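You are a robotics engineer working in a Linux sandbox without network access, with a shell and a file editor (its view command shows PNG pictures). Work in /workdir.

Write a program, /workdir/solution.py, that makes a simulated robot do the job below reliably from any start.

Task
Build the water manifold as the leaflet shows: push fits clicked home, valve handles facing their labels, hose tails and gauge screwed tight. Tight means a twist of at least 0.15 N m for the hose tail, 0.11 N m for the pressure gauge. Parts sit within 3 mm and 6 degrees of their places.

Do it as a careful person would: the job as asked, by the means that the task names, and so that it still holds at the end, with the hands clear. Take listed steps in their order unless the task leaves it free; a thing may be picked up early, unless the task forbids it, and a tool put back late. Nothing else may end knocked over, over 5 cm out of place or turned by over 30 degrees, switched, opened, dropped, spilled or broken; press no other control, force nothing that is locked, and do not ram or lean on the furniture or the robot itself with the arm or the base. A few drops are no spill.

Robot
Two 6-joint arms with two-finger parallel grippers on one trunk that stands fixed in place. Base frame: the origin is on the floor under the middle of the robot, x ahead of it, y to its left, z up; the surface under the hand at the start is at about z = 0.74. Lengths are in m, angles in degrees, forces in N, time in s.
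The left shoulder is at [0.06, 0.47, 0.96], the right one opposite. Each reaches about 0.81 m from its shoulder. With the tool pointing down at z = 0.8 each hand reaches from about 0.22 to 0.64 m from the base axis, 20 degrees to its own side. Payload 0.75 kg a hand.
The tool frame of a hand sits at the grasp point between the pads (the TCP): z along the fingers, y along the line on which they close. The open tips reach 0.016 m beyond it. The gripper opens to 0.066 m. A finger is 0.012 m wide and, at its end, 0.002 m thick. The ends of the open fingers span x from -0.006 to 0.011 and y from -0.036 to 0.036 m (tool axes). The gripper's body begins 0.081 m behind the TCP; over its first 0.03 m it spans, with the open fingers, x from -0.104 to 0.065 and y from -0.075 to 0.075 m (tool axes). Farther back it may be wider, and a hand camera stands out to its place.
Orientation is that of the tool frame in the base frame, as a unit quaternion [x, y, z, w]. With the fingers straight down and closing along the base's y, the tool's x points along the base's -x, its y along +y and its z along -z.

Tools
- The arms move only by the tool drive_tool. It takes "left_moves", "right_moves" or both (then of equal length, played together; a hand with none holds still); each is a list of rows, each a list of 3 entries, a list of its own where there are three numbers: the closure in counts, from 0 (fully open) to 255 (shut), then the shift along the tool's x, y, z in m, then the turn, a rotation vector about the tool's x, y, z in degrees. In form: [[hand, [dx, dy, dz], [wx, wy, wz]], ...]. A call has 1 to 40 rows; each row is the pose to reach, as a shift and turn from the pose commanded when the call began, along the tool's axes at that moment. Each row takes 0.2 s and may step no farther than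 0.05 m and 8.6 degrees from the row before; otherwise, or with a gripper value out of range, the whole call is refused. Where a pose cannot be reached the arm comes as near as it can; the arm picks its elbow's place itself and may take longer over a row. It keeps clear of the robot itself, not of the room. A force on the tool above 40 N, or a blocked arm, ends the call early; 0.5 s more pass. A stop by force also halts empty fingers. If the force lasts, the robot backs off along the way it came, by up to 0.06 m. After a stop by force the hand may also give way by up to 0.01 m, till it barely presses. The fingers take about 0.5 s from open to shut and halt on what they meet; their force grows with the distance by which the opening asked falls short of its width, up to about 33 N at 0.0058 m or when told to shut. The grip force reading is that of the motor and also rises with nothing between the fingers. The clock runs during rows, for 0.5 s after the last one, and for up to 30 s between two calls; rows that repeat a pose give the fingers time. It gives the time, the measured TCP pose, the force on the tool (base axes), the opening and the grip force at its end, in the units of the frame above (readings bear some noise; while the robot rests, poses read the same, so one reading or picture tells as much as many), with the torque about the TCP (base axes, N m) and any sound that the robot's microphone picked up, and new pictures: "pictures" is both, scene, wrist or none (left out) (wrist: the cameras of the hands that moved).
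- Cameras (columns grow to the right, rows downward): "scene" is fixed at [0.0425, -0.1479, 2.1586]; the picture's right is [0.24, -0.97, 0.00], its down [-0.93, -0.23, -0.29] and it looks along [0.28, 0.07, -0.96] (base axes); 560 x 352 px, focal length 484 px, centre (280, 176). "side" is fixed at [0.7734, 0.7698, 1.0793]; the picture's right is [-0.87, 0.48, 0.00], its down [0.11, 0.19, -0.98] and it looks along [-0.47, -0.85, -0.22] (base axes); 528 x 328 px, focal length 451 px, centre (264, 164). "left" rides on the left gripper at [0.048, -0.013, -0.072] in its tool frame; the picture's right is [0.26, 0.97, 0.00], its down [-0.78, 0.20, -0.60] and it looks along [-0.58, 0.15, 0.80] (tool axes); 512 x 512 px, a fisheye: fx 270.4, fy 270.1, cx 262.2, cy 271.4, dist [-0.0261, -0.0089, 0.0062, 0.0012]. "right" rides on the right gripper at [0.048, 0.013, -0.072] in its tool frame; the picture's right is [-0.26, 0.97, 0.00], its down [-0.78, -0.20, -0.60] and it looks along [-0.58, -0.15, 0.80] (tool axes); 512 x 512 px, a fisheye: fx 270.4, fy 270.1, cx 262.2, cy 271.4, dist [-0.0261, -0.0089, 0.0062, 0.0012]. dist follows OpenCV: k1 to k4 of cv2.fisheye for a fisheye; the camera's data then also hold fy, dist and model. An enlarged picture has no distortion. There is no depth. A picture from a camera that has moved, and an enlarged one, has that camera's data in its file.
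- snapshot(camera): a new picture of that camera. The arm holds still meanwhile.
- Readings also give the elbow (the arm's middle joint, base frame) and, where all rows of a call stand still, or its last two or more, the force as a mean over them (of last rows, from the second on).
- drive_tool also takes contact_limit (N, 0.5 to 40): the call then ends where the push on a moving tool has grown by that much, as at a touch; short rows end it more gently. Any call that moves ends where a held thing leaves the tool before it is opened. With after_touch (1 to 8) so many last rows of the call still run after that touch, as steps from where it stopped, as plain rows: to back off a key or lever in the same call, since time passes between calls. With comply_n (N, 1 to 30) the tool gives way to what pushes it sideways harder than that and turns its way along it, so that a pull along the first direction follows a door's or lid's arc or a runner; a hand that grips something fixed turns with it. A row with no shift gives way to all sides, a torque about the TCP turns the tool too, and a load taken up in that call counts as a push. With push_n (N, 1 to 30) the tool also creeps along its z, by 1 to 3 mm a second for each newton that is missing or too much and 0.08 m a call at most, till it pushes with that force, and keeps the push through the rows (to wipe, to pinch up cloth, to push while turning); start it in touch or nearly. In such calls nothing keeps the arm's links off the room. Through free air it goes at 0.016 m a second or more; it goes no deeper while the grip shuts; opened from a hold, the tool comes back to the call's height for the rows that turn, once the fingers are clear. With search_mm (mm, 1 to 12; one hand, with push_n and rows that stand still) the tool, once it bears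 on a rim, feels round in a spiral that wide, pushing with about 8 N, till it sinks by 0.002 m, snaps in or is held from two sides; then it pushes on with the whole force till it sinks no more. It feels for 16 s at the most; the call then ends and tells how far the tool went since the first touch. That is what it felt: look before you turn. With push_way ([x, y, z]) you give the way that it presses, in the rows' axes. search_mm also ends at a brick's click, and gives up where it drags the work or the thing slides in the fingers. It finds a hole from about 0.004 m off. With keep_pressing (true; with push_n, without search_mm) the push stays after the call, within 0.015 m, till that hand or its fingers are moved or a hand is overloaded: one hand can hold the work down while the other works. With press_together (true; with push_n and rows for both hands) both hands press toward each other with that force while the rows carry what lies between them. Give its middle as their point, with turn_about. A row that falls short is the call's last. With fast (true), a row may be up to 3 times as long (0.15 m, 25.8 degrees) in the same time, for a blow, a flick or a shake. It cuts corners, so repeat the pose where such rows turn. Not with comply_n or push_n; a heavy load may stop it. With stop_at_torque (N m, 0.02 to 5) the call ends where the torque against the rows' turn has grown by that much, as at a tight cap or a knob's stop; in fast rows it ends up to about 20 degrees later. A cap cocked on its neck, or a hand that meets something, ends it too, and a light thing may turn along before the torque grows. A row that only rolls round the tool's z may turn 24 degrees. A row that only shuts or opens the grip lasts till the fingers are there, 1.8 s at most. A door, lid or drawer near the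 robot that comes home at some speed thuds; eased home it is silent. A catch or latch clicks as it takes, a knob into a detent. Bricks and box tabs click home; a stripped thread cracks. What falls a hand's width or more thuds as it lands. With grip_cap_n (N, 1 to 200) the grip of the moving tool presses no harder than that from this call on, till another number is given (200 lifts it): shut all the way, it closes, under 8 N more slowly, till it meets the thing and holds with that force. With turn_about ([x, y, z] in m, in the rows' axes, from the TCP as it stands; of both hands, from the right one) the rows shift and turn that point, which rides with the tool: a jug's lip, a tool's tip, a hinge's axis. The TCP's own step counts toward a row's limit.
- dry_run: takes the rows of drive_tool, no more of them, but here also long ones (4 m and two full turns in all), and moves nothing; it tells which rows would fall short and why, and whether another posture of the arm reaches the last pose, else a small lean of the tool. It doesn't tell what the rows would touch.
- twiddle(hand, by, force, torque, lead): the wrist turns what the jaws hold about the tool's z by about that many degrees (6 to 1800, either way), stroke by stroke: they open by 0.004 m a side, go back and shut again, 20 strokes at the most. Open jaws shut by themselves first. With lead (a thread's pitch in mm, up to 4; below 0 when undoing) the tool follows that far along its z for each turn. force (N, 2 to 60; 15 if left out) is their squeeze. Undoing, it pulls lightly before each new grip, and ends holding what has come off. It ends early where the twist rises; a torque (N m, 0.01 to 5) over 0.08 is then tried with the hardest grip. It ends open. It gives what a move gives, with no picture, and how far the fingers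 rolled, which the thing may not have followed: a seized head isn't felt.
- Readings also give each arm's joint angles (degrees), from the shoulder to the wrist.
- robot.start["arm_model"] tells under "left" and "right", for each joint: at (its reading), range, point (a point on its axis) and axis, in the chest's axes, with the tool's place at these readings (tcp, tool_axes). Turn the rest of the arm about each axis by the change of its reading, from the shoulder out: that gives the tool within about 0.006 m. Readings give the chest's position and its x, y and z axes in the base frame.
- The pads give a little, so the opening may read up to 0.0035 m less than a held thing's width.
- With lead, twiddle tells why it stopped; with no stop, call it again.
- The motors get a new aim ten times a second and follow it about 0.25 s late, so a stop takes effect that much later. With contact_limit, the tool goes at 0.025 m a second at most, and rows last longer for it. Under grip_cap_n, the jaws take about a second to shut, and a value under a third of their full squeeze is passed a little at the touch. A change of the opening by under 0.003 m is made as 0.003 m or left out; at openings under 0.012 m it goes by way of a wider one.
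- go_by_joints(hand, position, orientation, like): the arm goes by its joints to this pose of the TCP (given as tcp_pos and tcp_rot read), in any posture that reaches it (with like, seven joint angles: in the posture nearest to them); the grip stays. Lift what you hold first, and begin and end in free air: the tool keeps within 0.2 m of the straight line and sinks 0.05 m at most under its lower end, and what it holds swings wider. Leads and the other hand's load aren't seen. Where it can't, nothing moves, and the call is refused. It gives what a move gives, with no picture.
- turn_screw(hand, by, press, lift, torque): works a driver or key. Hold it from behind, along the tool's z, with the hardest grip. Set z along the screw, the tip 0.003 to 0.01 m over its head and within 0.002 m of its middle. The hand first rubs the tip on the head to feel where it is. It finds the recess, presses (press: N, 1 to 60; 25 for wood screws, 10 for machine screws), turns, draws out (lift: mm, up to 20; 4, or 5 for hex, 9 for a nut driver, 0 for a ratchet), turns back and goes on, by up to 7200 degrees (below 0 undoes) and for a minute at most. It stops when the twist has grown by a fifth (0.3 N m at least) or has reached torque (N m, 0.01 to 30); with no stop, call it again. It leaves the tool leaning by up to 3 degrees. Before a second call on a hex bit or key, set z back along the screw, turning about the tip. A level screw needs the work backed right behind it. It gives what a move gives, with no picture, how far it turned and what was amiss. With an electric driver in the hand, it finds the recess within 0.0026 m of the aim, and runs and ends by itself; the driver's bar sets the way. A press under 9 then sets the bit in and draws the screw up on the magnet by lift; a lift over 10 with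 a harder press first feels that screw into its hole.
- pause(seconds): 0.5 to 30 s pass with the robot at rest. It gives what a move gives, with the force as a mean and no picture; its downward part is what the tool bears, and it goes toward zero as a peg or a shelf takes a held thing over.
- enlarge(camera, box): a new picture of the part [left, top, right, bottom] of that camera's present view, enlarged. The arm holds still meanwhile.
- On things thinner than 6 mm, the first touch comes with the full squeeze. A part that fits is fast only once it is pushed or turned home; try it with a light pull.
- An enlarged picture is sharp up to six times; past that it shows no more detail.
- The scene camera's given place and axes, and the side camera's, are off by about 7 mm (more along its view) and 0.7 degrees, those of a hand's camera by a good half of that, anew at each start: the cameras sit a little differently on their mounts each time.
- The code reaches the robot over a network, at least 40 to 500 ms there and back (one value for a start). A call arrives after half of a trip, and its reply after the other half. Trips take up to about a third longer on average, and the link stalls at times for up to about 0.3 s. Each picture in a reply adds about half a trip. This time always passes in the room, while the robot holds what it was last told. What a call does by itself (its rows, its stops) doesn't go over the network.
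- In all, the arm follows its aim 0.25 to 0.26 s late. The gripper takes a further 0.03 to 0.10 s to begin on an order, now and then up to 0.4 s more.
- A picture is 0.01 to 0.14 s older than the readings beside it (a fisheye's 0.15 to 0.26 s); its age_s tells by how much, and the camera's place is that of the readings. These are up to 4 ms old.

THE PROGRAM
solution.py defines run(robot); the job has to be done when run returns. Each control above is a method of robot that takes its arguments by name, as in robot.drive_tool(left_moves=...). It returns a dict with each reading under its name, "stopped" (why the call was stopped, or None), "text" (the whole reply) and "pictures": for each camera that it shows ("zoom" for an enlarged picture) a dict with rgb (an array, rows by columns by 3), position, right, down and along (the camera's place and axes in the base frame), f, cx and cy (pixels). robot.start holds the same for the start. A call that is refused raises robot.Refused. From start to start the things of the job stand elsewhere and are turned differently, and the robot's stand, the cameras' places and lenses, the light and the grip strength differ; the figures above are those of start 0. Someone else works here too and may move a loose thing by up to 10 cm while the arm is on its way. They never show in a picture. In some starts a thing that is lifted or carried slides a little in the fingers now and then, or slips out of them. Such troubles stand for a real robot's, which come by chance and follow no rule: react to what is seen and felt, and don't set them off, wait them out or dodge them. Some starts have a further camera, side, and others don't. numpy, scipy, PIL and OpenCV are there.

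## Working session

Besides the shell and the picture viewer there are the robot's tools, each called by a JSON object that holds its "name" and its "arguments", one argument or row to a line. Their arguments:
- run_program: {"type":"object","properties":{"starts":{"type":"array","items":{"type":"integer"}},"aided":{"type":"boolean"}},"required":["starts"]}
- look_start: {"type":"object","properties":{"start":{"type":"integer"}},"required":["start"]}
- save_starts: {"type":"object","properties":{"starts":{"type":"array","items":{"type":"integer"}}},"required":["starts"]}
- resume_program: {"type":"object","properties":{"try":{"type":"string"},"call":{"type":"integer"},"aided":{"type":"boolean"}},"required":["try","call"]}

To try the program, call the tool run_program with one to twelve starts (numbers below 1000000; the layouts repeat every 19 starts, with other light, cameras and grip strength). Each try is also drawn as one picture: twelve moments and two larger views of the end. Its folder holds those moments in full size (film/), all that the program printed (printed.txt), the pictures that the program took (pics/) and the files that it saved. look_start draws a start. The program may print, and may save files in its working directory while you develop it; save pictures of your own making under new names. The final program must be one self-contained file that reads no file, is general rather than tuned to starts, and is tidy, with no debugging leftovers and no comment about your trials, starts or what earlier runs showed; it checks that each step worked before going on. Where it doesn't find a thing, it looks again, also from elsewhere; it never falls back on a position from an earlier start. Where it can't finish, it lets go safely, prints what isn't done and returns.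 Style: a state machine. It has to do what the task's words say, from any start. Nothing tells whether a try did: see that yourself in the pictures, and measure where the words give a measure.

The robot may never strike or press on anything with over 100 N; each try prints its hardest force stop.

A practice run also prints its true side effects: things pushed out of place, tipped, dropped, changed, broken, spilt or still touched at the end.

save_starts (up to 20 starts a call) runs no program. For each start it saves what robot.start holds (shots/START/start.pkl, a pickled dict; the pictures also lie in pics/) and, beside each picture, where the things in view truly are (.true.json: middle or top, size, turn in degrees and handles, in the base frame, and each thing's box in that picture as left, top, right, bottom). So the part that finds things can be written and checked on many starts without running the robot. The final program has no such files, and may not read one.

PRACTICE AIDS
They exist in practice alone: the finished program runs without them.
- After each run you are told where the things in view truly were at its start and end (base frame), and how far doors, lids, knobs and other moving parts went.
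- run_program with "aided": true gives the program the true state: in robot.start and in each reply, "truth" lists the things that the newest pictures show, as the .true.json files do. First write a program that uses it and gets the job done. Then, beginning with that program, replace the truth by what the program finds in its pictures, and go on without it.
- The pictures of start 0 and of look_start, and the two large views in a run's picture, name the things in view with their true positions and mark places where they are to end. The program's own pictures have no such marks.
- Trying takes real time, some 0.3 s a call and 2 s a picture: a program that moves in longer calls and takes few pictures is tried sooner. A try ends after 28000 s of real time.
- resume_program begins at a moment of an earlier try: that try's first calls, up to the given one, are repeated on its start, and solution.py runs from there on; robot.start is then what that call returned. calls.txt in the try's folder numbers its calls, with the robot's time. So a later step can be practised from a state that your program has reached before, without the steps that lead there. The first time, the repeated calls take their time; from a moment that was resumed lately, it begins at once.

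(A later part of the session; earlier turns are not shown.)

```bash
cd /workdir; cat src/20_fitting.py src/30_models.py
```

```text
# ---------------------------------------------------------------- fitting shapes to pictures
def features(rgb):
    """Red and blue against green, and brightness: logarithms, so that light cancels in a contrast."""
    log = np.log(np.asarray(rgb, np.float32) + 12)
    r, g, b = log[..., 0], log[..., 1], log[..., 2]
    return np.stack([r - g, b - g, 0.1 * (r + g + b)], -1)


LOOKS = features([colour[:3] for colour in COLOURS.values()])


def lookup(image, uv):
    flat = (uv.reshape(-1, 2) - 0.5).astype(np.float32)
    rows = np.resize(flat, (len(flat) // 1024 + 1, 1024, 2))
    values = cv2.remap(image, rows, None, cv2.INTER_LINEAR, borderMode=cv2.BORDER_REPLICATE)
    return values.reshape(rows.shape[0] * 1024, -1)[:len(flat)].reshape(uv.shape[:-1] + (-1,))


class View:
    """A picture with its camera's optics."""

    def __init__(self, picture):
        self.rgb = picture['rgb']
        self.size = np.array(self.rgb.shape[1::-1])
        self.f = picture['f']
        self.focal = np.array([self.f, picture.get('fy', self.f)])
        self.centre = np.array([picture['cx'], picture['cy']])
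        self.fisheye = np.array(picture['dist']) if picture.get('model') == 'fisheye' else None
        u, _, v = np.linalg.svd(np.array([picture[k] for k in ('right', 'down', 'along')], float).T)
        self.stated = pose(u @ v, picture['position'])
        self.blurred = {}

    def bend(self, angle):
        k, a = self.fisheye, np.minimum(angle, 1.3) ** 2
        return 1 + a * (k[0] + a * (k[1] + a * (k[2] + a * k[3])))

    def project(self, points):
        if self.fisheye is None:
            return self.centre + self.focal * points[..., :2] / np.maximum(points[..., 2:], 1e-4)
        r = np.maximum(np.hypot(points[..., :1], points[..., 1:2]), 1e-12)
        angle = np.arctan2(r, points[..., 2:])
        return self.centre + self.focal * points[..., :2] * (angle * self.bend(angle) / r)

    def rays(self, uv):
        xy = (uv - self.centre) / self.focal
        if self.fisheye is None:
            return unit(np.concatenate([xy, np.ones_like(xy[..., :1])], -1))
        angle = r = np.maximum(np.hypot(xy[..., :1], xy[..., 1:]), 1e-12)
        for _ in range(4):
            angle = r / self.bend(angle)
        return np.concatenate([xy / r * np.sin(angle), np.cos(angle)], -1)

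    def smooth(self, sigma):
        """The colours and the features of the picture, blurred."""
        if sigma not in self.blurred:
            if sigma > 1.2:
                rgb, look = self.smooth(1.2)
                self.blurred[sigma] = rgb, cv2.GaussianBlur(look, (0, 0), sigma)
            else:
                rgb = cv2.GaussianBlur(self.rgb.astype(np.float32), (0, 0), sigma)
                self.blurred[sigma] = rgb, features(rgb)
        return self.blurred[sigma]

    def shows(self, uv, margin=4):
        u, v = uv[..., 0], uv[..., 1]
        ok = (u > margin) & (v > margin) & (u < self.size[0] - margin) & (v < self.size[1] - margin)
        if self.fisheye is not None:
            ok &= np.hypot(u - self.centre[0], v - self.centre[1]) < 1.06 * self.f - margin
        return ok


class Edges:
    """The edges of a body that a view should show, with the contrast expected across each."""

    def __init__(self, view, solids, T, others, pitch=5.0, most=1000):
        eye = inv(T)[:3, 3]
        lines = [s.outline(eye, pitch * max(norm(s.centre - eye) - 0.4 * s.size, 0.08) / view.f)
                 for s in solids]
        points, tangent = (np.vstack(column) for column in zip(*lines))
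        seen = apply(T, points)
        uv, far = view.project(seen), norm(seen, axis=1)
        bodies = [(solids, T)] + list(others)
        i = np.flatnonzero(view.shows(uv) & (seen[:, 2] > 0.01))
        i = i[np.linspace(0, len(i) - 1, min(len(i), 4 * most)).astype(int)]
        i = i[cast(bodies, seen[i] / far[i, None])[0] > far[i] - 0.6 * MM]
        i = i[np.linspace(0, len(i) - 1, min(len(i), 2 * most)).astype(int)]
        along = view.project(apply(T, points[i] + 1e-4 * tangent[i])) - uv[i]
        across = unit(along[:, ::-1] * [1, -1] + 1e-12)
        beside = cast(bodies, view.rays(np.vstack([uv[i] + 1.5 * across, uv[i] - 1.5 * across])))
        (da, db), (ma, mb), (na, nb) = (np.split(column, 2) for column in beside)
        da, db = np.minimum(da, 9), np.minimum(db, 9)
        keep = (ma != mb) | (np.abs(da - db) > 0.004 + 0.02 * far[i]) | ((na * nb).sum(1) < 0.75)
        keep &= np.abs(np.minimum(da, db) - far[i]) < 0.005 + 8 * far[i] / view.f
        keep &= norm(along, axis=1) > 0.25e-4 * view.f / far[i]
        if np.all(solids[0].mat == MAT['finger']):
            keep &= (points[i, 2] > -0.03) & (np.minimum(ma, mb) == MAT['unknown'])
            ma, mb = (np.where(m == MAT['unknown'], MAT['white'], m) for m in (ma, mb))
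        else:
            keep &= (ma != MAT['finger']) & (mb != MAT['finger'])
        self.view, self.points, self.across = view, points[i][keep], across[keep]
        contrast = LOOKS[ma[keep]] - LOOKS[mb[keep]]
        self.strength = norm(contrast, axis=1)
        self.signed = (np.minimum(ma, mb)[keep] > 0) & (self.strength > 0.07)
        self.way = unit(contrast + 1e-9)

    def place(self, T):
        """The edges' pixels, and how these move with a small motion of the body."""
        steps = np.vstack([np.zeros(3), 1e-5 * np.eye(3)])
        uv = self.view.project(apply(T, self.points[:, None] + steps))
        moves = np.swapaxes(uv[:, 1:] - uv[:, :1], 1, 2) / 1e-5
        return uv[:, 0], np.concatenate([moves, np.cross(self.points[:, None], moves)], 2)

    def match(self, contrast):
        """How well measured contrasts (edges by trials by features) suit the expected ones, 0 to 1."""
        size = np.sqrt(np.einsum('ijk,ijk->ij', contrast, contrast)) + 1e-6
        part = (contrast @ self.way[:, :, None].astype(np.float32))[..., 0]
        signed = np.maximum(part, 0) * (0.3 + 0.7 * (part / size) ** 2)
        scale = np.clip(0.35 * self.strength, 0.04, 0.3)[:, None].astype(np.float32)
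        return np.where(self.signed[:, None], signed / (signed + scale), 0.6 * size / (size + 0.1))

    def candidates(self, T, reach):
        """Up to three edges of the picture across each model edge: offsets in pixels and their worth."""
        uv = self.view.project(apply(T, self.points))
        s = np.arange(-reach - 2, reach + 2.01, 0.5)
        line = uv[:, None] + s[:, None] * self.across[:, None]
        aside = self.across[:, None, ::-1] * [1.3, -1.3]
        colours, looks = (sum(lookup(image, line + k * aside) for k in (-1, 0, 1)) / 3
                          for image in self.view.smooth(0.8))
        worth = self.match(looks[:, 6:] - looks[:, :-6])[:, 1:-1]
        slope = norm(colours[:, 2:] - colours[:, :-2], axis=2)[:, 2:-2]
        before, here, after = slope[:, :-2], slope[:, 1:-1], slope[:, 2:]
        worth = worth * ((here >= before) & (here > after)) * here / (here + 1.5)
        offset = s[4:-4] + 0.25 * (after - before) / np.maximum(2 * here - before - after, 1e-6)
        best = np.argsort(-worth, axis=1)[:, :3]
        return uv, np.take_along_axis(offset, best, 1), np.take_along_axis(worth, best, 1)


class Fit:
    """A body's pose in the camera's frame, its covariance, and the share of its edges that were found."""

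    def __init__(self, T, cov, share, count):
        self.T, self.cov, self.share, self.count = T, cov, share, count


def search(views, solids, T, cov, others=(), rounds=6, trials=300):
    """Coarse alignment: draws poses from the prior and narrows in on those that suit the pictures."""
    random = np.random.default_rng(1)
    sets = [e for e in (Edges(v, solids, T, others, 8, 130) for v in views) if len(e.points) > 4]
    if not sets:
        return T
    placed = [e.place(T) for e in sets]
    prior = np.linalg.inv(cov)
    mean, wide = np.zeros(6), cov
    for k in range(rounds):
        d = mean + random.standard_normal((trials * (3 if k == 0 else 1), 6)) @ np.linalg.cholesky(wide).T
        d[0] = mean
        score, total = 0, 0
        for e, (uv, J) in zip(sets, placed):
            blur = np.sqrt(((J @ wide) * J).sum() / len(J) / 2)
            sigma = min((1.2, 2.0, 3.0, 4.5), key=lambda s: abs(s - 0.3 * blur))
            look, across = e.view.smooth(sigma)[1], (1.4 * sigma * e.across[:, None]).astype(np.float32)
            at = (uv[:, None] + (J @ d.T).transpose(0, 2, 1)).astype(np.float32)
            contrast = lookup(look, at + across) - lookup(look, at - across)
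            score = score + (e.match(contrast) * e.view.shows(at)).sum(0)
            total += len(uv)
        score = score / total - 0.002 * ((d @ prior) * d).sum(1)
        elite = d[np.argsort(-score)[:trials // 15]]
        mean = elite[:6].mean(0)
        wide = 0.7 * np.cov(elite.T) + 0.15 * wide
    return T @ twist(elite[0])


def refine(views, solids, T, cov, others=(), start=None, reaches=(7, 3), pitch=5.0):
    """Fine alignment on the pictures' edges, with the prior (T, cov)."""
    prior, now = np.linalg.inv(cov), T if start is None else start
    info, found, count = prior, 0, 0
    for reach in reaches:
        sets = [e for e in (Edges(v, solids, now, others, pitch) for v in views) if len(e.points) > 4]
        if not sets:
            break
        seen = [e.candidates(now, reach) for e in sets]
        for sigma in np.geomspace(0.6 * reach, max(0.7, 0.15 * reach), 5):
            info, pull, found, count = prior.copy(), -prior @ untwist(inv(T) @ now), 0, 0
            for e, (origin, offset, worth) in zip(sets, seen):
                uv, J = e.place(now)
                miss = offset - ((uv - origin) * e.across).sum(1)[:, None]
                weight = worth * np.exp(-0.25 * (miss / sigma) ** 2)
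                i = np.arange(len(uv)), weight.argmax(1)
                miss, weight, J = miss[i], weight[i], np.einsum('ni,nik->nk', e.across, J)
                info += J.T @ (J * weight[:, None]) * 0.3
                pull += J.T @ (weight * miss) * 0.3
                votes = np.where(e.signed, 1, 0.4)
                found += np.minimum(weight / np.where(e.signed, 0.3, 0.15), 1) @ votes
                count += votes.sum()
            now = now @ twist(np.linalg.solve(info, pull))
    return Fit(now, np.linalg.inv(info), found / max(count, 1), count)


def align(views, solids, T, cov, others=()):
    return refine(views, solids, T, cov, others, search(views, solids, T, cov, others))


# ------------------------------------------------------------------- the board and the parts
BOARD_TOP, STRIP_TOP, PLATE_TOP, PIPE_AXIS, SOCKET_TOP = 12, 24, 26, 47.5, 80     # mm
SOCKET_X, SOCKET_Y = 12, (127.5, 42.5, -42.5, -127.5)
STRIPS = ((15, 250, 95, ((-70, 13.5), (0, 13.5), (70, 13.5))),      # x, y, half length, holes
          (15, -250, 95, ((-70, 8.5), (0, 8.5), (70, 8.5))),
          (-15, -320, 65, ((-40, 13.5), (40, 7))))
PIPE_FRAME = shift(SOCKET_X * MM, 0, PIPE_AXIS * MM) @ rx(-90)


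def sleeve(z0, z1, r, material, frame, edge=0):
    corners = ((z0, 0), (z0, r - edge), (z0 + edge, r), (z1 - edge, r), (z1, r - edge), (z1, 0))
    return Revolved([c + (material,) for c in dict.fromkeys(corners)], frame)


def socket_solid(y):
    profile = [(-24, 16.65, 'pvc'), (-1.2, 16.65, 'pvc'), (0, 15.5, 'pvc'), (0, 13.8, 'pvc'), (-1.1, 12.7, 'pvc'),
               (-18, 12.7, 'bore'), (-18, 0, 'bore')]
    return Revolved(profile, shift(SOCKET_X * MM, y * MM, SOCKET_TOP * MM))


def board_solids():
    solids = [cuboid((-55, 55), (-190, 190), (BOARD_TOP, PLATE_TOP), 'wood'),
              cuboid((-185, 145), (-400, 400), (0, BOARD_TOP), 'board'),
              Revolved([(-167.5, 15.2, 'pvc'), (166, 15.2, 'pvc')], PIPE_FRAME),
              sleeve(166, 186, 18.6, 'blue', PIPE_FRAME, 1.5), sleeve(-185.5, -167.5, 18.6, 'pvc', PIPE_FRAME, 1.5),
              sleeve(78, 92, 16.4, 'steel', PIPE_FRAME), sleeve(-92, -78, 16.4, 'steel', PIPE_FRAME)]
    for y, label in zip(SOCKET_Y, ('red', 'blue', 'yellow', 'white')):
        solids += [cuboid((-48, -28), (y - 35, y + 35), (PLATE_TOP, PLATE_TOP + 0.2), label),
                   sleeve(y - 28.2, y + 28.2, 16.7, 'pvc', PIPE_FRAME), socket_solid(y)]
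    for x, y, half, holes in STRIPS:
        solids.append(cuboid((x - half, x + half), (y - 20, y + 20), (BOARD_TOP, STRIP_TOP), 'wood'))
        solids += [Revolved([(STRIP_TOP + 0.05, r, 'hole'), (STRIP_TOP + 0.05, 0, 'hole')],
                            shift((x + along) * MM, y * MM)) for along, r in holes]
    return solids


BOARD = board_solids()
TABLE = [cuboid((-225, 580), (-620, 615), (-30, 0), 'table')]
CLEATS = [((x * x0, x * x1), (y * y0, y * y1), (0, 22)) for x in (-1, 1) for y in (-1, 1)
          for x0, x1, y0, y1 in ((55, 66, 160, 201), (25, 55, 190, 201))]
TRIM = [cuboid(*cleat, 'cleat') for cleat in CLEATS]
TRIM += [cuboid((-20, 44), (y - 7, y + 7), (PLATE_TOP, PLATE_TOP + 1), 'white') for y in (-85, 85)]
LEAFLET = (0, 2), (-212, 212), (0, 302)     # about the middle of its foot, before it leans back
LEAFLET_LEAN = 30
SUPPORTS = [box((-225, 580), (-620, 615), (-60, 0)), box((-185, 145), (-400, 400), (-60, BOARD_TOP)),
            box((-55, 55), (-190, 190), (0, PLATE_TOP))]
SUPPORTS += [box((x - half, x + half), (y - 20, y + 20), (0, STRIP_TOP)) for x, y, half, _ in STRIPS]
SUPPORTS += [box((x * 25, x * 67), (y * 160, y * 202), (0, 21)) for x in (-1, 1) for y in (-1, 1)]
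FIXTURES = SUPPORTS + [drum(-186, 186, 18).moved(PIPE_FRAME), box((-600, 900), (640, 900), (-60, 900))]
FIXTURES += [drum(PIPE_AXIS, SOCKET_TOP, 16.6).moved(shift(SOCKET_X * MM, y * MM)) for y in SOCKET_Y]


DIRECTIONS = np.array([rz(137.5 * k)[:3, :3] @ (np.sqrt(1 - z * z), 0, z)
                       for k, z in enumerate(np.linspace(-1, 1, 150))])      # spread evenly over a sphere


def ground(xy, margin):
    """The height of what parts may rest on, with its raised areas grown by the margin."""
    height = np.max([(np.abs(xy - b.frame[:2, 3]) < b.half[:2] + margin).all(-1) * (b.frame[2, 3] + b.half[2])
                     for b in SUPPORTS], 0)
    for x, y, _, holes in STRIPS:
        for along, r in holes:
            height[norm(xy - np.array([x + along, y]) * MM, axis=-1) < r * MM - margin] = BOARD_TOP * MM
    return height


class Kind:
    """A kind of part. Its frame has z along its axis, pointing up once it is fitted, and its origin
    at its lower end. Sizes are given in mm.

    hull: (z0, z1, r) of the drums that contain it. stations: (z, r, cost) of the places to grip it.
    lying: (tilt, roll) of the ways it rests on its side. seat: how deep it goes into or over the
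    part below it. squeeze: the force to hold it with.
    """

    def __init__(self, name, family, solids, hull, stations, lying, seat, squeeze=200, handle=(), backs=(0, 4, 8, 11)):
        self.name, self.family, self.solids, self.squeeze = name, family, solids, squeeze
        self.length, self.seat = hull[-1][1] * MM, seat * MM
        self.radius = max(r for _, _, r in hull) * MM
        self.stations, self.backs = np.array(stations) * [MM, MM, 1], np.array(backs) * MM
        self.blocks = [drum(*d) for d in hull] + [box(*b) for b in handle]
        self.is_round = not handle
        self.sure = 0.35
        self.middle = np.array([0, 0, self.length / 2])
        self.size = np.hypot(self.length / 2, self.radius) + 0.005 * bool(handle)
        ring = rad(np.arange(0, 360, 15))
        rims = [(r * np.cos(a), r * np.sin(a), z) for z0, z1, r in hull
                for z in np.linspace(z0, z1, 2 + int((z1 - z0) / 8)) for a in ring]
        self.corners = np.array(rims + [c for b in handle for c in itertools.product(*b)]) * MM
        self.upright = self.resting(shift())
        self.lying = [self.resting(ry(tilt) @ rz(roll)) for tilt, roll in lying]
        self.rests = [self.upright, self.resting(ry(180))] + self.lying
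        self.rests += [self.resting(ry(90) @ rz(roll)) for roll in (-75, -38, 0, 38, 75) if handle]
        self.count = 3 if family in ('washer', 'tail') else 1
        self.templates = {}

    def resting(self, T):
        """The part, turned by T, on the plane z = 0 with its middle over the origin."""
        x, y, _ = apply(T, self.middle)
        return shift(-x, -y, -apply(T, self.corners)[:, 2].min()) @ T

    def rarity(self, T):
        """A small count against the ways in which a part seldom rests."""
        propped = not self.is_round and T[2, 0] < -0.1
        return 0.1 * (propped or T[2, 2] < (0.9 if self.family in ('washer', 'gauge') else -0.9))

    def template(self, T):
        """The points of the surface that show in a camera that sees the part at T: places, materials, weights."""
        k = (DIRECTIONS @ (inv(T)[:3, 3] - self.middle)).argmax()
        if k not in self.templates:
            far, step = 1.0, self.size / 13
            u, v = np.mgrid[-13:14, -13:14].reshape(2, -1) * step
            way = DIRECTIONS[k]
            eye = shift(*self.middle) @ rz(heading(way)) @ ry(180 + deg(np.arccos(way[2]))) @ shift(z=-far)
            rays = unit(np.c_[u, v, 0 * u + far])
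            depth, mat, _ = cast([(self.solids, inv(eye))], rays)
            i = np.flatnonzero(mat)
            telling = np.isin(mat[i], [MAT[m] for m in ('red', 'blue', 'yellow')]) & (self.family != 'adaptor')
            self.templates[k] = apply(eye, rays[i] * depth[i, None]), mat[i], (1 + telling) * (step / MM) ** 2
        return self.templates[k]


def riser_kind(colour, n):
    profile = [(15, 0, 'bore'), (15, 10.1, 'bore'), (0, 10.1, 'bore'), (0, 11.45, 'pvc'), (0.9, 12.35, 'pvc'),
               (n - 33.2, 12.35, 'pvc'), (n - 20.9, 12.35, colour), (n - 0.9, 12.35, 'pvc'), (n, 11.45, 'pvc'),
               (n, 10.1, 'pvc'), (n - 15, 10.1, 'bore'), (n - 15, 0, 'bore')]
    stations = [(z, 12.5, abs(z - 0.5 * n - 8) / 60) for z in np.arange(n - 11, 10, -11)]
    return Kind(colour + ' riser', 'riser', [Revolved(profile)], [(0, n, 12.5)], stations, [(90, 0)], 18)


def valve_kind(colour):
    profile = [(18, 0, 'bore'), (18, 12.7, 'bore'), (1.1, 12.7, 'bore'), (0, 13.8, 'pvc'), (0, 15.5, 'pvc'),
               (1.2, 16.65, 'pvc'), (18.3, 16.65, 'pvc'), (22.1, 19.45, 'pvc'), (44.2, 19.45, 'pvc'), (50.9, 12.9, 'pvc'),
               (62.3, 12.9, 'pvc'), (63.1, 12.1, 'pvc'), (63.1, 9, 'pvc'), (48, 9, 'bore'), (48, 0, 'bore')]
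    handle = (-35.6, -27.9), (-4.8, 4.8), (12.8, 55.2)
    solids = [Revolved(profile), cuboid(*handle, colour),
              Revolved([(17, 7.8, colour), (27.9, 7.8, colour)], shift(z=34 * MM) @ ry(-90))]
    return Kind(colour + ' valve', 'valve', solids, [(0, 20, 16.7), (20, 45.5, 19.5), (45.5, 49, 16.5), (49, 63, 13)],
                [(33, 19.5, 0), (58, 12.9, 0.8), (61, 12.9, 1.4), (9, 16.7, 0.8), (4, 16.7, 1.3)], [(90, 116), (90, -116)], 18,
                handle=[handle, ((-28, -18), (-7.5, 7.5), (26.5, 41.5))])


RISERS = [riser_kind('red', 55), riser_kind('blue', 72), riser_kind('yellow', 90)]
VALVES = [valve_kind(colour) for colour in ('red', 'blue', 'yellow')]
ADAPTOR = Kind('gauge adaptor', 'adaptor', [Revolved(
    [(0, 0, 'blue'), (0, 11.5, 'blue'), (1, 12.45, 'blue'), (18.5, 12.45, 'blue'), (18.5, 16.65, 'blue'),
     (43.5, 16.65, 'blue'), (44.3, 15.9, 'blue'), (44.3, 10.4, 'blue'), (44.3, 6.25, 'brass'), (32, 6.25, 'black'),
     (32, 0, 'black')])],
    [(0, 18.5, 12.5), (18.5, 44.3, 16.7)], [(33, 16.7, 0), (27, 16.7, 0.1), (9, 12.5, 1)], [(90, 0)], 18)
WASHER = Kind('strainer washer', 'washer', [Revolved(
    [(0, 0, 'steel'), (0, 5, 'steel'), (2.5, 6.85, 'steel'), (11.2, 6.85, 'steel'), (11.2, 12, 'black'),
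     (17.8, 12, 'black'), (17.8, 6.85, 'black'), (11.3, 6.85, 'black'), (11.3, 0, 'mesh')])],
    [(0, 11, 6.9), (11, 17.8, 12)], [(14.5, 12, 0)], [(67, 0)], 11.2, squeeze=3, backs=(9, 11, 12.5))
TAIL = Kind('hose tail', 'tail', [Revolved(
    [(15.2, 0, 'shade'), (15.2, 13.45, 'shade'), (0, 13.45, 'shade'), (0, 16.8, 'grey'), (1.2, 18.2, 'grey'),
     (17.8, 18.2, 'grey'), (19.1, 17.2, 'grey'), (19.1, 6.4, 'grey'), (26.3, 6.4, 'grey'), (26.3, 7.6, 'grey'),
     (33.2, 6.25, 'grey'), (33.2, 7.6, 'grey'), (40.2, 6.25, 'grey'), (40.2, 7.6, 'grey'), (46.9, 6.25, 'grey'),
     (46.9, 4.8, 'grey'), (35, 4.8, 'shade'), (35, 0, 'shade')])],
    [(0, 19, 18.2), (19, 44, 7.6), (44, 47, 6.3)], [(10, 18, 0), (33, 7.5, 0.8)], [(111, 0)], 15.2)
GAUGE = Kind('pressure gauge', 'gauge', [Revolved(
    [(0, 0, 'brass'), (0, 5, 'brass'), (1, 6, 'brass'), (9.6, 6, 'brass'), (9.6, 8.7, 'brass'), (16, 8.7, 'brass'),
     (16, 19.5, 'black'), (17.5, 21, 'black'), (34.5, 21, 'black'), (36.3, 19.2, 'black'), (36.3, 0, 'white')])],
    [(0, 9.6, 6), (9.6, 16, 9.5), (16, 36.3, 21)], [(27, 21, 0)], [(90, 0), (47, 0)], 8)
KINDS = RISERS + [ADAPTOR] + VALVES + [WASHER, TAIL, GAUGE]


# ---------------------------------------------------------------------------------- the hand
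WIDEST = 0.066
FINGER = ((15, (-1.1, 9), 0, 1), (-35, (-18.6, 19), 4.7, 18.2),      # z, x range, inner face, thickness
          (-50, (-24, 29), 6.1, 24), (-81, (-24, 29), 6.1, 24))


def finger_solids(opening, sections=FINGER, grow=1.0):
    y = opening / MM / 2
    return [Convex([(x + np.sign(x - 4) * grow, side * (y + face), z + grow) for z, xs, inner, thick in sections
                    for x in xs for face in (inner - grow, inner + thick + grow)], 'finger') for side in (-1, 1)]


def hand_spheres():
    """Groups of spheres (x, y, z, r, jaw) that cover the hand; those with a jaw ride with that finger."""
    def row(a, b, n):
        return list(np.linspace(a, b, n))
    groups = []
    for s in (-1, 1):
        groups.append([p for x0, x1 in ((-5, -5), (2.5, 3), (10, 11)) for p in
                       row((x0, s, 15, 1, s), (x1, 5 * s, -4, 4.5, s), 5)])
        groups.append([p for x0, x1 in ((-6, -16), (3, 2), (11, 21)) for p in
                       row((x0, 7.5 * s, -11, 7, s), (x1, 17 * s, -45, 13, s), 4)]
                      + [(x, 18 * s, -66, 16, s) for x in (-11, 13)])
        groups.append([(x, s * y, -94, 21, 0) for x in (-15, 12) for y in (12, 37, 62)])
    groups.append([(54, y, -76, 15, 0) for y in (-13, 13)] + [(36, 0, -84, 14, 0)])
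    groups.append([(x, y, z, 21, 0) for x, z in ((-100, -111), (-75, -122)) for y in (-11, 11)]
                  + [(-45, 0, -128, 22, 0)])
    groups.append([(-5, 0, -122, 32, 0), (0, 0, -160, 46, 0), (0, 0, -200, 46, 0)])
    return [np.array(group, float) * [MM, MM, MM, MM, 1] for group in groups]


def finger_faces():
    """Groups of points on the inner faces of the fingers, which come nearest to what they grip."""
    (z0, xs0, inner0, _), (z1, xs1, inner1, _) = FINGER[:2]
    rows = np.linspace((z0, inner0, *xs0), (z1, inner1, *xs1), 12)
    return [np.array([(x * MM, s * inner * MM, z * MM, 0, s) for z, inner, *xs in rows for x in np.linspace(*xs, 4)])
            for s in (-1, 1)]


HAND, FACES = hand_spheres(), finger_faces()


def tidy(kind, T):
    """The same pose, with a round part turned about its axis so that its y is level."""
    if not kind.is_round:
        return T
    tilt = angle_between(T[:3, 2], [0, 0, 1])
    return shift(*T[:3, 3]) @ rz(heading(T[:3, 2])) @ ry(tilt) @ rz(-heading(T[:3, 2]) * (tilt < 20))


def at_rest(kind, T, margin):
    """The pose in which a part that is let down as at T comes to rest, with its middle over the same point."""
    x, y, _ = apply(T, kind.middle)
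    turned = pose(T[:3, :3], (0, 0, 0))
    tilts = np.array([rx(a) @ ry(b) for a in (0, -2, 2) for b in (0, -2, 2)])
    for _ in range(14):
        trials = (tilts @ turned)[:, :3, :3]
        points = np.einsum('nij,kj->nki', trials, kind.corners - kind.middle)
        heights = (ground(points[..., :2] + [x, y], margin) - points[..., 2]).max(1)
        k = (heights + 0.12 * MM * norm(tilts[:, :2, 2], axis=1) / rad(2)).argmin()
        turned = tilts[k] @ turned
        if k == 0:
            break
    return shift(x, y, heights[k]) @ turned @ shift(*-kind.middle)


def upright_to(T, place):
    """The place, turned about its axis to be as near to T as it can."""
    turned = (inv(place) @ T)[:2, :2]
    return place @ rz(deg(np.arctan2(turned[1, 0] - turned[0, 1], turned[0, 0] + turned[1, 1])))
```

```bash
cd /workdir; cat src/40_arm.py
```

```text
# ---------------------------------------------------------------------------------- the arms
SHOULDER = dict(left=(0.06, 0.47, 0.96), right=(0.06, -0.47, 0.96))
UPPER_ARM, FOREARM, HAND_LENGTH = (0.06, 0.0, 0.3), 0.3, 0.1997
LOWEST = np.array([-40, -60, 30, -170, -100, -170])      # joint angles that the program keeps within
HIGHEST = np.array([85, 68, 152, 170, 115, 170])
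LEAST_PITCH = 9                                          # the wrist is singular at zero
MOST_ROWS = 20                                           # so that no call turns the tool by 180 degrees
COMPLIANCE = np.array([0.13, 0.13, 0.11, 0.65, 0.35, 0.65])      # degrees per N m


def joint_frames(side, q):
    """The frames of the six joints and of the tool, in the base frame."""
    s = -1 if side == 'left' else 1
    q = np.moveaxis(np.asarray(q, float), -1, 0)
    links = (shift(*SHOULDER[side]) @ rz(s * q[0]), ry(q[1]), shift(*UPPER_ARM) @ ry(q[2] - 90),
             shift(FOREARM) @ rx(s * q[3]), ry(q[4]), rx(s * q[5]), shift(HAND_LENGTH) @ ry(90))
    return list(itertools.accumulate(links, np.matmul))


def forward(side, q):
    return joint_frames(side, q)[-1]


def inverse(side, T, flipped=False):
    """The joint angles for tool poses (NaN where out of reach); flipped bends the wrist the other way."""
    s = -1 if side == 'left' else 1
    wrist = T[..., :3, 3] - HAND_LENGTH * T[..., :3, 2] - SHOULDER[side]
    azimuth, out, far = heading(wrist), np.hypot(wrist[..., 0], wrist[..., 1]), norm(wrist, axis=-1)
    upper, offset = norm(UPPER_ARM), deg(np.arctan2(UPPER_ARM[0], UPPER_ARM[2]))
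    with np.errstate(invalid='ignore'):
        rise = np.arccos((upper ** 2 + far ** 2 - FOREARM ** 2) / (2 * upper * far))
        bend = np.arccos((far ** 2 - upper ** 2 - FOREARM ** 2) / (2 * upper * FOREARM))
    shoulder, elbow = deg(np.arctan2(out, wrist[..., 2]) - rise) - offset, deg(bend) + offset
    M = ry(90 - shoulder - elbow) @ rz(-azimuth) @ T @ ry(-90)
    way = np.where(flipped, -1, 1)
    return np.stack([s * azimuth, shoulder, elbow, s * deg(np.arctan2(way * M[..., 1, 0], -way * M[..., 2, 0])),
                     way * deg(np.arccos(np.clip(M[..., 0, 0], -1, 1))),
                     s * deg(np.arctan2(way * M[..., 0, 1], way * M[..., 0, 2]))], -1)


def jacobian(side, q, point=None):
    """How a point of the hand (the TCP if none) moves and turns with each joint, per radian."""
    s = -1 if side == 'left' else 1
    frames = np.array(joint_frames(side, q))
    axes = frames[np.arange(6), :3, [2, 1, 1, 0, 1, 0]] * np.array([s, 1, 1, s, 1, s])[:, None]
    point = frames[6, :3, 3] if point is None else point
    return np.hstack([np.cross(axes, point - frames[:6, :3, 3]), axes]).T


def gravity_torques(side, q):
    frames = joint_frames(side, q)
    shoulder, elbow, wrist = (frames[k][:3, 3] for k in (0, 2, 3))
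    masses = ((0.8, (shoulder + elbow) / 2, 2), (0.75, (elbow + wrist) / 2, 3),
              (1.0, wrist + 0.08 * frames[6][:3, 2], 6))
    return sum(-9.81 * kg * jacobian(side, q, at)[2] * (np.arange(6) < joints) for kg, at, joints in masses)


class Trouble(Exception):
    """A step did not go as planned; the state machine recovers from it."""


class Arm:
    """One arm: its calibration against the board, and moves that make up for sag and friction."""

    def __init__(self, robot, side, board):
        self.robot, self.side = robot, side
        self.board = board                  # the board's pose, as this arm finds it
        self.offsets = np.zeros(6)          # true joint angles less the readings
        self.cov = np.diag(np.r_[rad([1.5, 1.5, 1.5, 2.5, 2.5, 4]), 0.02, 0.02, 0.004, rad([0.1, 0.1, 0.8])] ** 2)
        self.mount = None                   # the tool's pose in the hand camera's frame
        self.aim = None                     # the commanded pose, where it is known
        self.way, self.bias = np.zeros(6), np.zeros(6)
        self.closure, self.squeeze, self.heard = 0, 200, ''
        self.take(robot.start)
        self.command = self.q

    def take(self, reply):
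        """Notes the readings of a reply. The tool's pose reads finer than the joints, so both are used."""
        side = self.side
        q = np.delete(np.array(reply[side + '_joint angles'], float), 2)
        T = forward(side, q)
        turned = Rotation.from_quat(reply[side + '_tcp_rot']) * Rotation.from_matrix(T[:3, :3].T)
        weight = 1 / np.array([1e-4] * 3 + [6e-4] * 3)
        A = jacobian(side, q) * weight[:, None]
        miss = np.r_[reply[side + '_tcp_pos'] - T[:3, 3], turned.as_rotvec()] * weight
        self.q = q + deg(np.linalg.solve(A.T @ A + np.eye(6) / rad(0.035) ** 2, A.T @ miss))
        self.opening = reply[side + '_opening']
        back = self.board[:3, :3].T
        self.force = back @ reply.get(side + '_mean force', reply[side + '_ft_force'])
        self.torque = back @ reply[side + '_ft_torque']
        self.reply = reply
        self.heard += ' '.join(re.findall('^heard:.*', reply['text'], re.MULTILINE))
        return reply

    def tool(self, q=None):
        """The tool's true pose on the board."""
        return inv(self.board) @ forward(self.side, (self.q if q is None else q) + self.offsets)

    def camera(self):
        return self.tool() @ inv(self.mount)

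    def joints(self, T, flipped=None):
        """The joint readings at which the tool truly has the poses T."""
        return inverse(self.side, self.board @ T, self.q[4] < 0 if flipped is None else flipped) - self.offsets

    def sight(self):
        """How the board would seem to move with each error of the calibration."""
        J = jacobian(self.side, self.q + self.offsets, np.zeros(3))
        return np.hstack([-adjoint(inv(self.board)) @ J, np.eye(6)])

    def slack(self):
        """What the calibration cannot explain, as a motion of the board."""
        return spread(0.5, 0.25, self.tool() @ shift(z=-0.1))

    def board_doubt(self):
        H = self.sight()
        return H @ self.cov @ H.T + self.slack()

    def calibrate(self, fit):
        """Learns from a fit of the board in this arm's camera."""
        H = self.sight()
        gain = self.cov @ H.T @ np.linalg.inv(self.board_doubt() + fit.cov)
        step = gain @ untwist(self.camera() @ fit.T)
        self.offsets = self.offsets + deg(step[:6])
        self.board = self.board @ twist(step[6:])
        self.cov = self.cov - gain @ H @ self.cov

    def lead(self, q, way, wrench=None):
        """How far the command must run ahead of joints that move that way, with that wrench on the work."""
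        torque = gravity_torques(self.side, q)
        if wrench is not None:
            R = self.board[:3, :3]
            torque = torque - jacobian(self.side, q).T @ np.r_[R @ wrench[:3], R @ wrench[3:]]
        friction = np.array([0.1, 0.2, 0.33, 0.24, 0.22, 0.24]) + [0, 0.075, 0, 0, 0, 0] * np.abs(torque)
        return self.bias + [0, -0.15, 0, 0, -0.07, 0] - COMPLIANCE * torque + way * friction

    def go(self, q, splits=3):
        """Goes by the joints, in free air; where the robot finds no such way, in shorter legs."""
        way = np.clip(self.way + (q - self.q) / 0.05, -1, 1)
        command = q + self.lead(q, way) - self.bias / 2
        aim = forward(self.side, command)
        try:
            self.take(self.robot.go_by_joints(
                hand=self.side, position=aim[:3, 3].tolist(), like=np.insert(command, 2, 0).tolist(),
                orientation=Rotation.from_matrix(aim[:3, :3]).as_quat().tolist()))
            self.command, self.aim, self.way, self.bias = command, aim, way, self.bias / 2
        except self.robot.Refused as refusal:
            log('REFUSED', splits, self.side, self.q.round(), q.round(), refusal)
            if splits:
                stops = self.q + np.outer((0.5, 0.35, 0.65), q - self.q)
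                self.go(max(stops, key=lambda stop: min(abs(stop[4]), LEAST_PITCH)), splits - 1)
                self.go(q, splits - 1)
            elif q[4] * self.q[4] > 0:
                self.follow([q])
        if self.reply['stopped'] or np.abs(self.q - q).max() > 5:
            self.aim = None
            raise Trouble(f'the {self.side} arm did not get where it was sent')

    def send(self, commands, **options):
        """Plays joint commands as rows of drive_tool, with more rows between those too far apart."""
        if self.aim is None:
            self.command, self.aim = self.q, forward(self.side, self.q)
        steps = []
        for before, command in zip([self.command] + list(commands), commands):
            poses = forward(self.side, np.linspace(before, command, 9))
            d = np.array([untwist(T) for T in inv(poses[:-1]) @ poses[1:]]) * 8
            n = 1 + int(max(norm(d[:, :3], axis=1).max() / 0.04, deg(norm(d[:, 3:], axis=1)).max() / 7.5))
            steps += list(np.linspace(before, command, n + 1)[1:])
        options.setdefault('pictures', 'none')
        while steps:
            call, steps = steps[:MOST_ROWS], steps[MOST_ROWS:]
            poses = forward(self.side, call)
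            moves = [untwist(T) for T in inv(self.aim) @ poses]
            rows = [[self.closure, d[:3].tolist(), deg(d[3:]).tolist()] for d in moves]
            try:
                self.take(self.robot.drive_tool(**{self.side + '_moves': rows}, grip_cap_n=self.squeeze, **options))
            except self.robot.Refused as refusal:
                raise Trouble(f'the {self.side} arm refused a move: {refusal}')
            self.command, self.aim = call[-1], poses[-1]
            if self.reply['stopped']:
                self.aim = None
                break
        return self.reply

    def follow(self, path, hold=0, wrench=None, joints=6, **options):
        """Follows joint angles, one row each; only so many joints from the shoulder get a new command."""
        if not np.isfinite(path).all():
            raise Trouble(f'the {self.side} arm cannot reach there')
        commands, before, start = [], self.q, self.q
        for q in path:
            self.way = np.clip(self.way + (q - before) / 0.04, -1, 1)
            commands.append(np.where(np.arange(6) < joints, q + self.lead(q, self.way, wrench), self.command))
            before = q
        reply = self.send(commands + commands[-1:] * hold, **options)
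        if wrench is None and not reply['stopped']:
            asked = (np.abs(self.way) > 0.9) & (np.abs(path[-1] - start) > 0.04) & (np.arange(6) < joints)
            gain = np.array([0.6, 0.6, 0.6, 0.15, 0.5, 0.15])
            self.bias += asked * gain * np.clip(path[-1] - self.q, -0.4, 0.4)
        return reply

    def line(self, goal, pace=0.02, **options):
        """Moves the tool straight to a pose, by the pace in each row."""
        start = self.tool()
        d = untwist(inv(start) @ goal)
        n = int(max(1, np.ceil(norm(d[:3]) / pace), np.ceil(deg(norm(d[3:])) / 5)))
        return self.follow(self.joints(np.array([start @ twist(d * k / n) for k in range(1, n + 1)])), **options)

    def settle(self, point, goal, within=0.6 * MM, tries=4):
        """Brings a point of the hand (tool frame) to the goal, with the large joints alone."""
        for _ in range(tries):
            here = apply(self.tool(), point)
            if norm((goal - here) * [1, 1, 0.6]) < within:
                break
            J = jacobian(self.side, self.q + self.offsets, apply(self.board, here))[:3, :3]
            step = deg(np.linalg.solve(J, self.board[:3, :3] @ (goal - here)))
            self.follow([self.q + np.r_[step, 0, 0, 0]], joints=3)
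        return goal - apply(self.tool(), point)

    def grip(self, opening, squeeze=None, hold=0, **options):
        """Moves the fingers only."""
        self.closure = int(np.clip(255 * (1 - opening / WIDEST), 0, 255))
        self.squeeze = squeeze or self.squeeze
        return self.send([self.command] * (1 + hold), **options)
```

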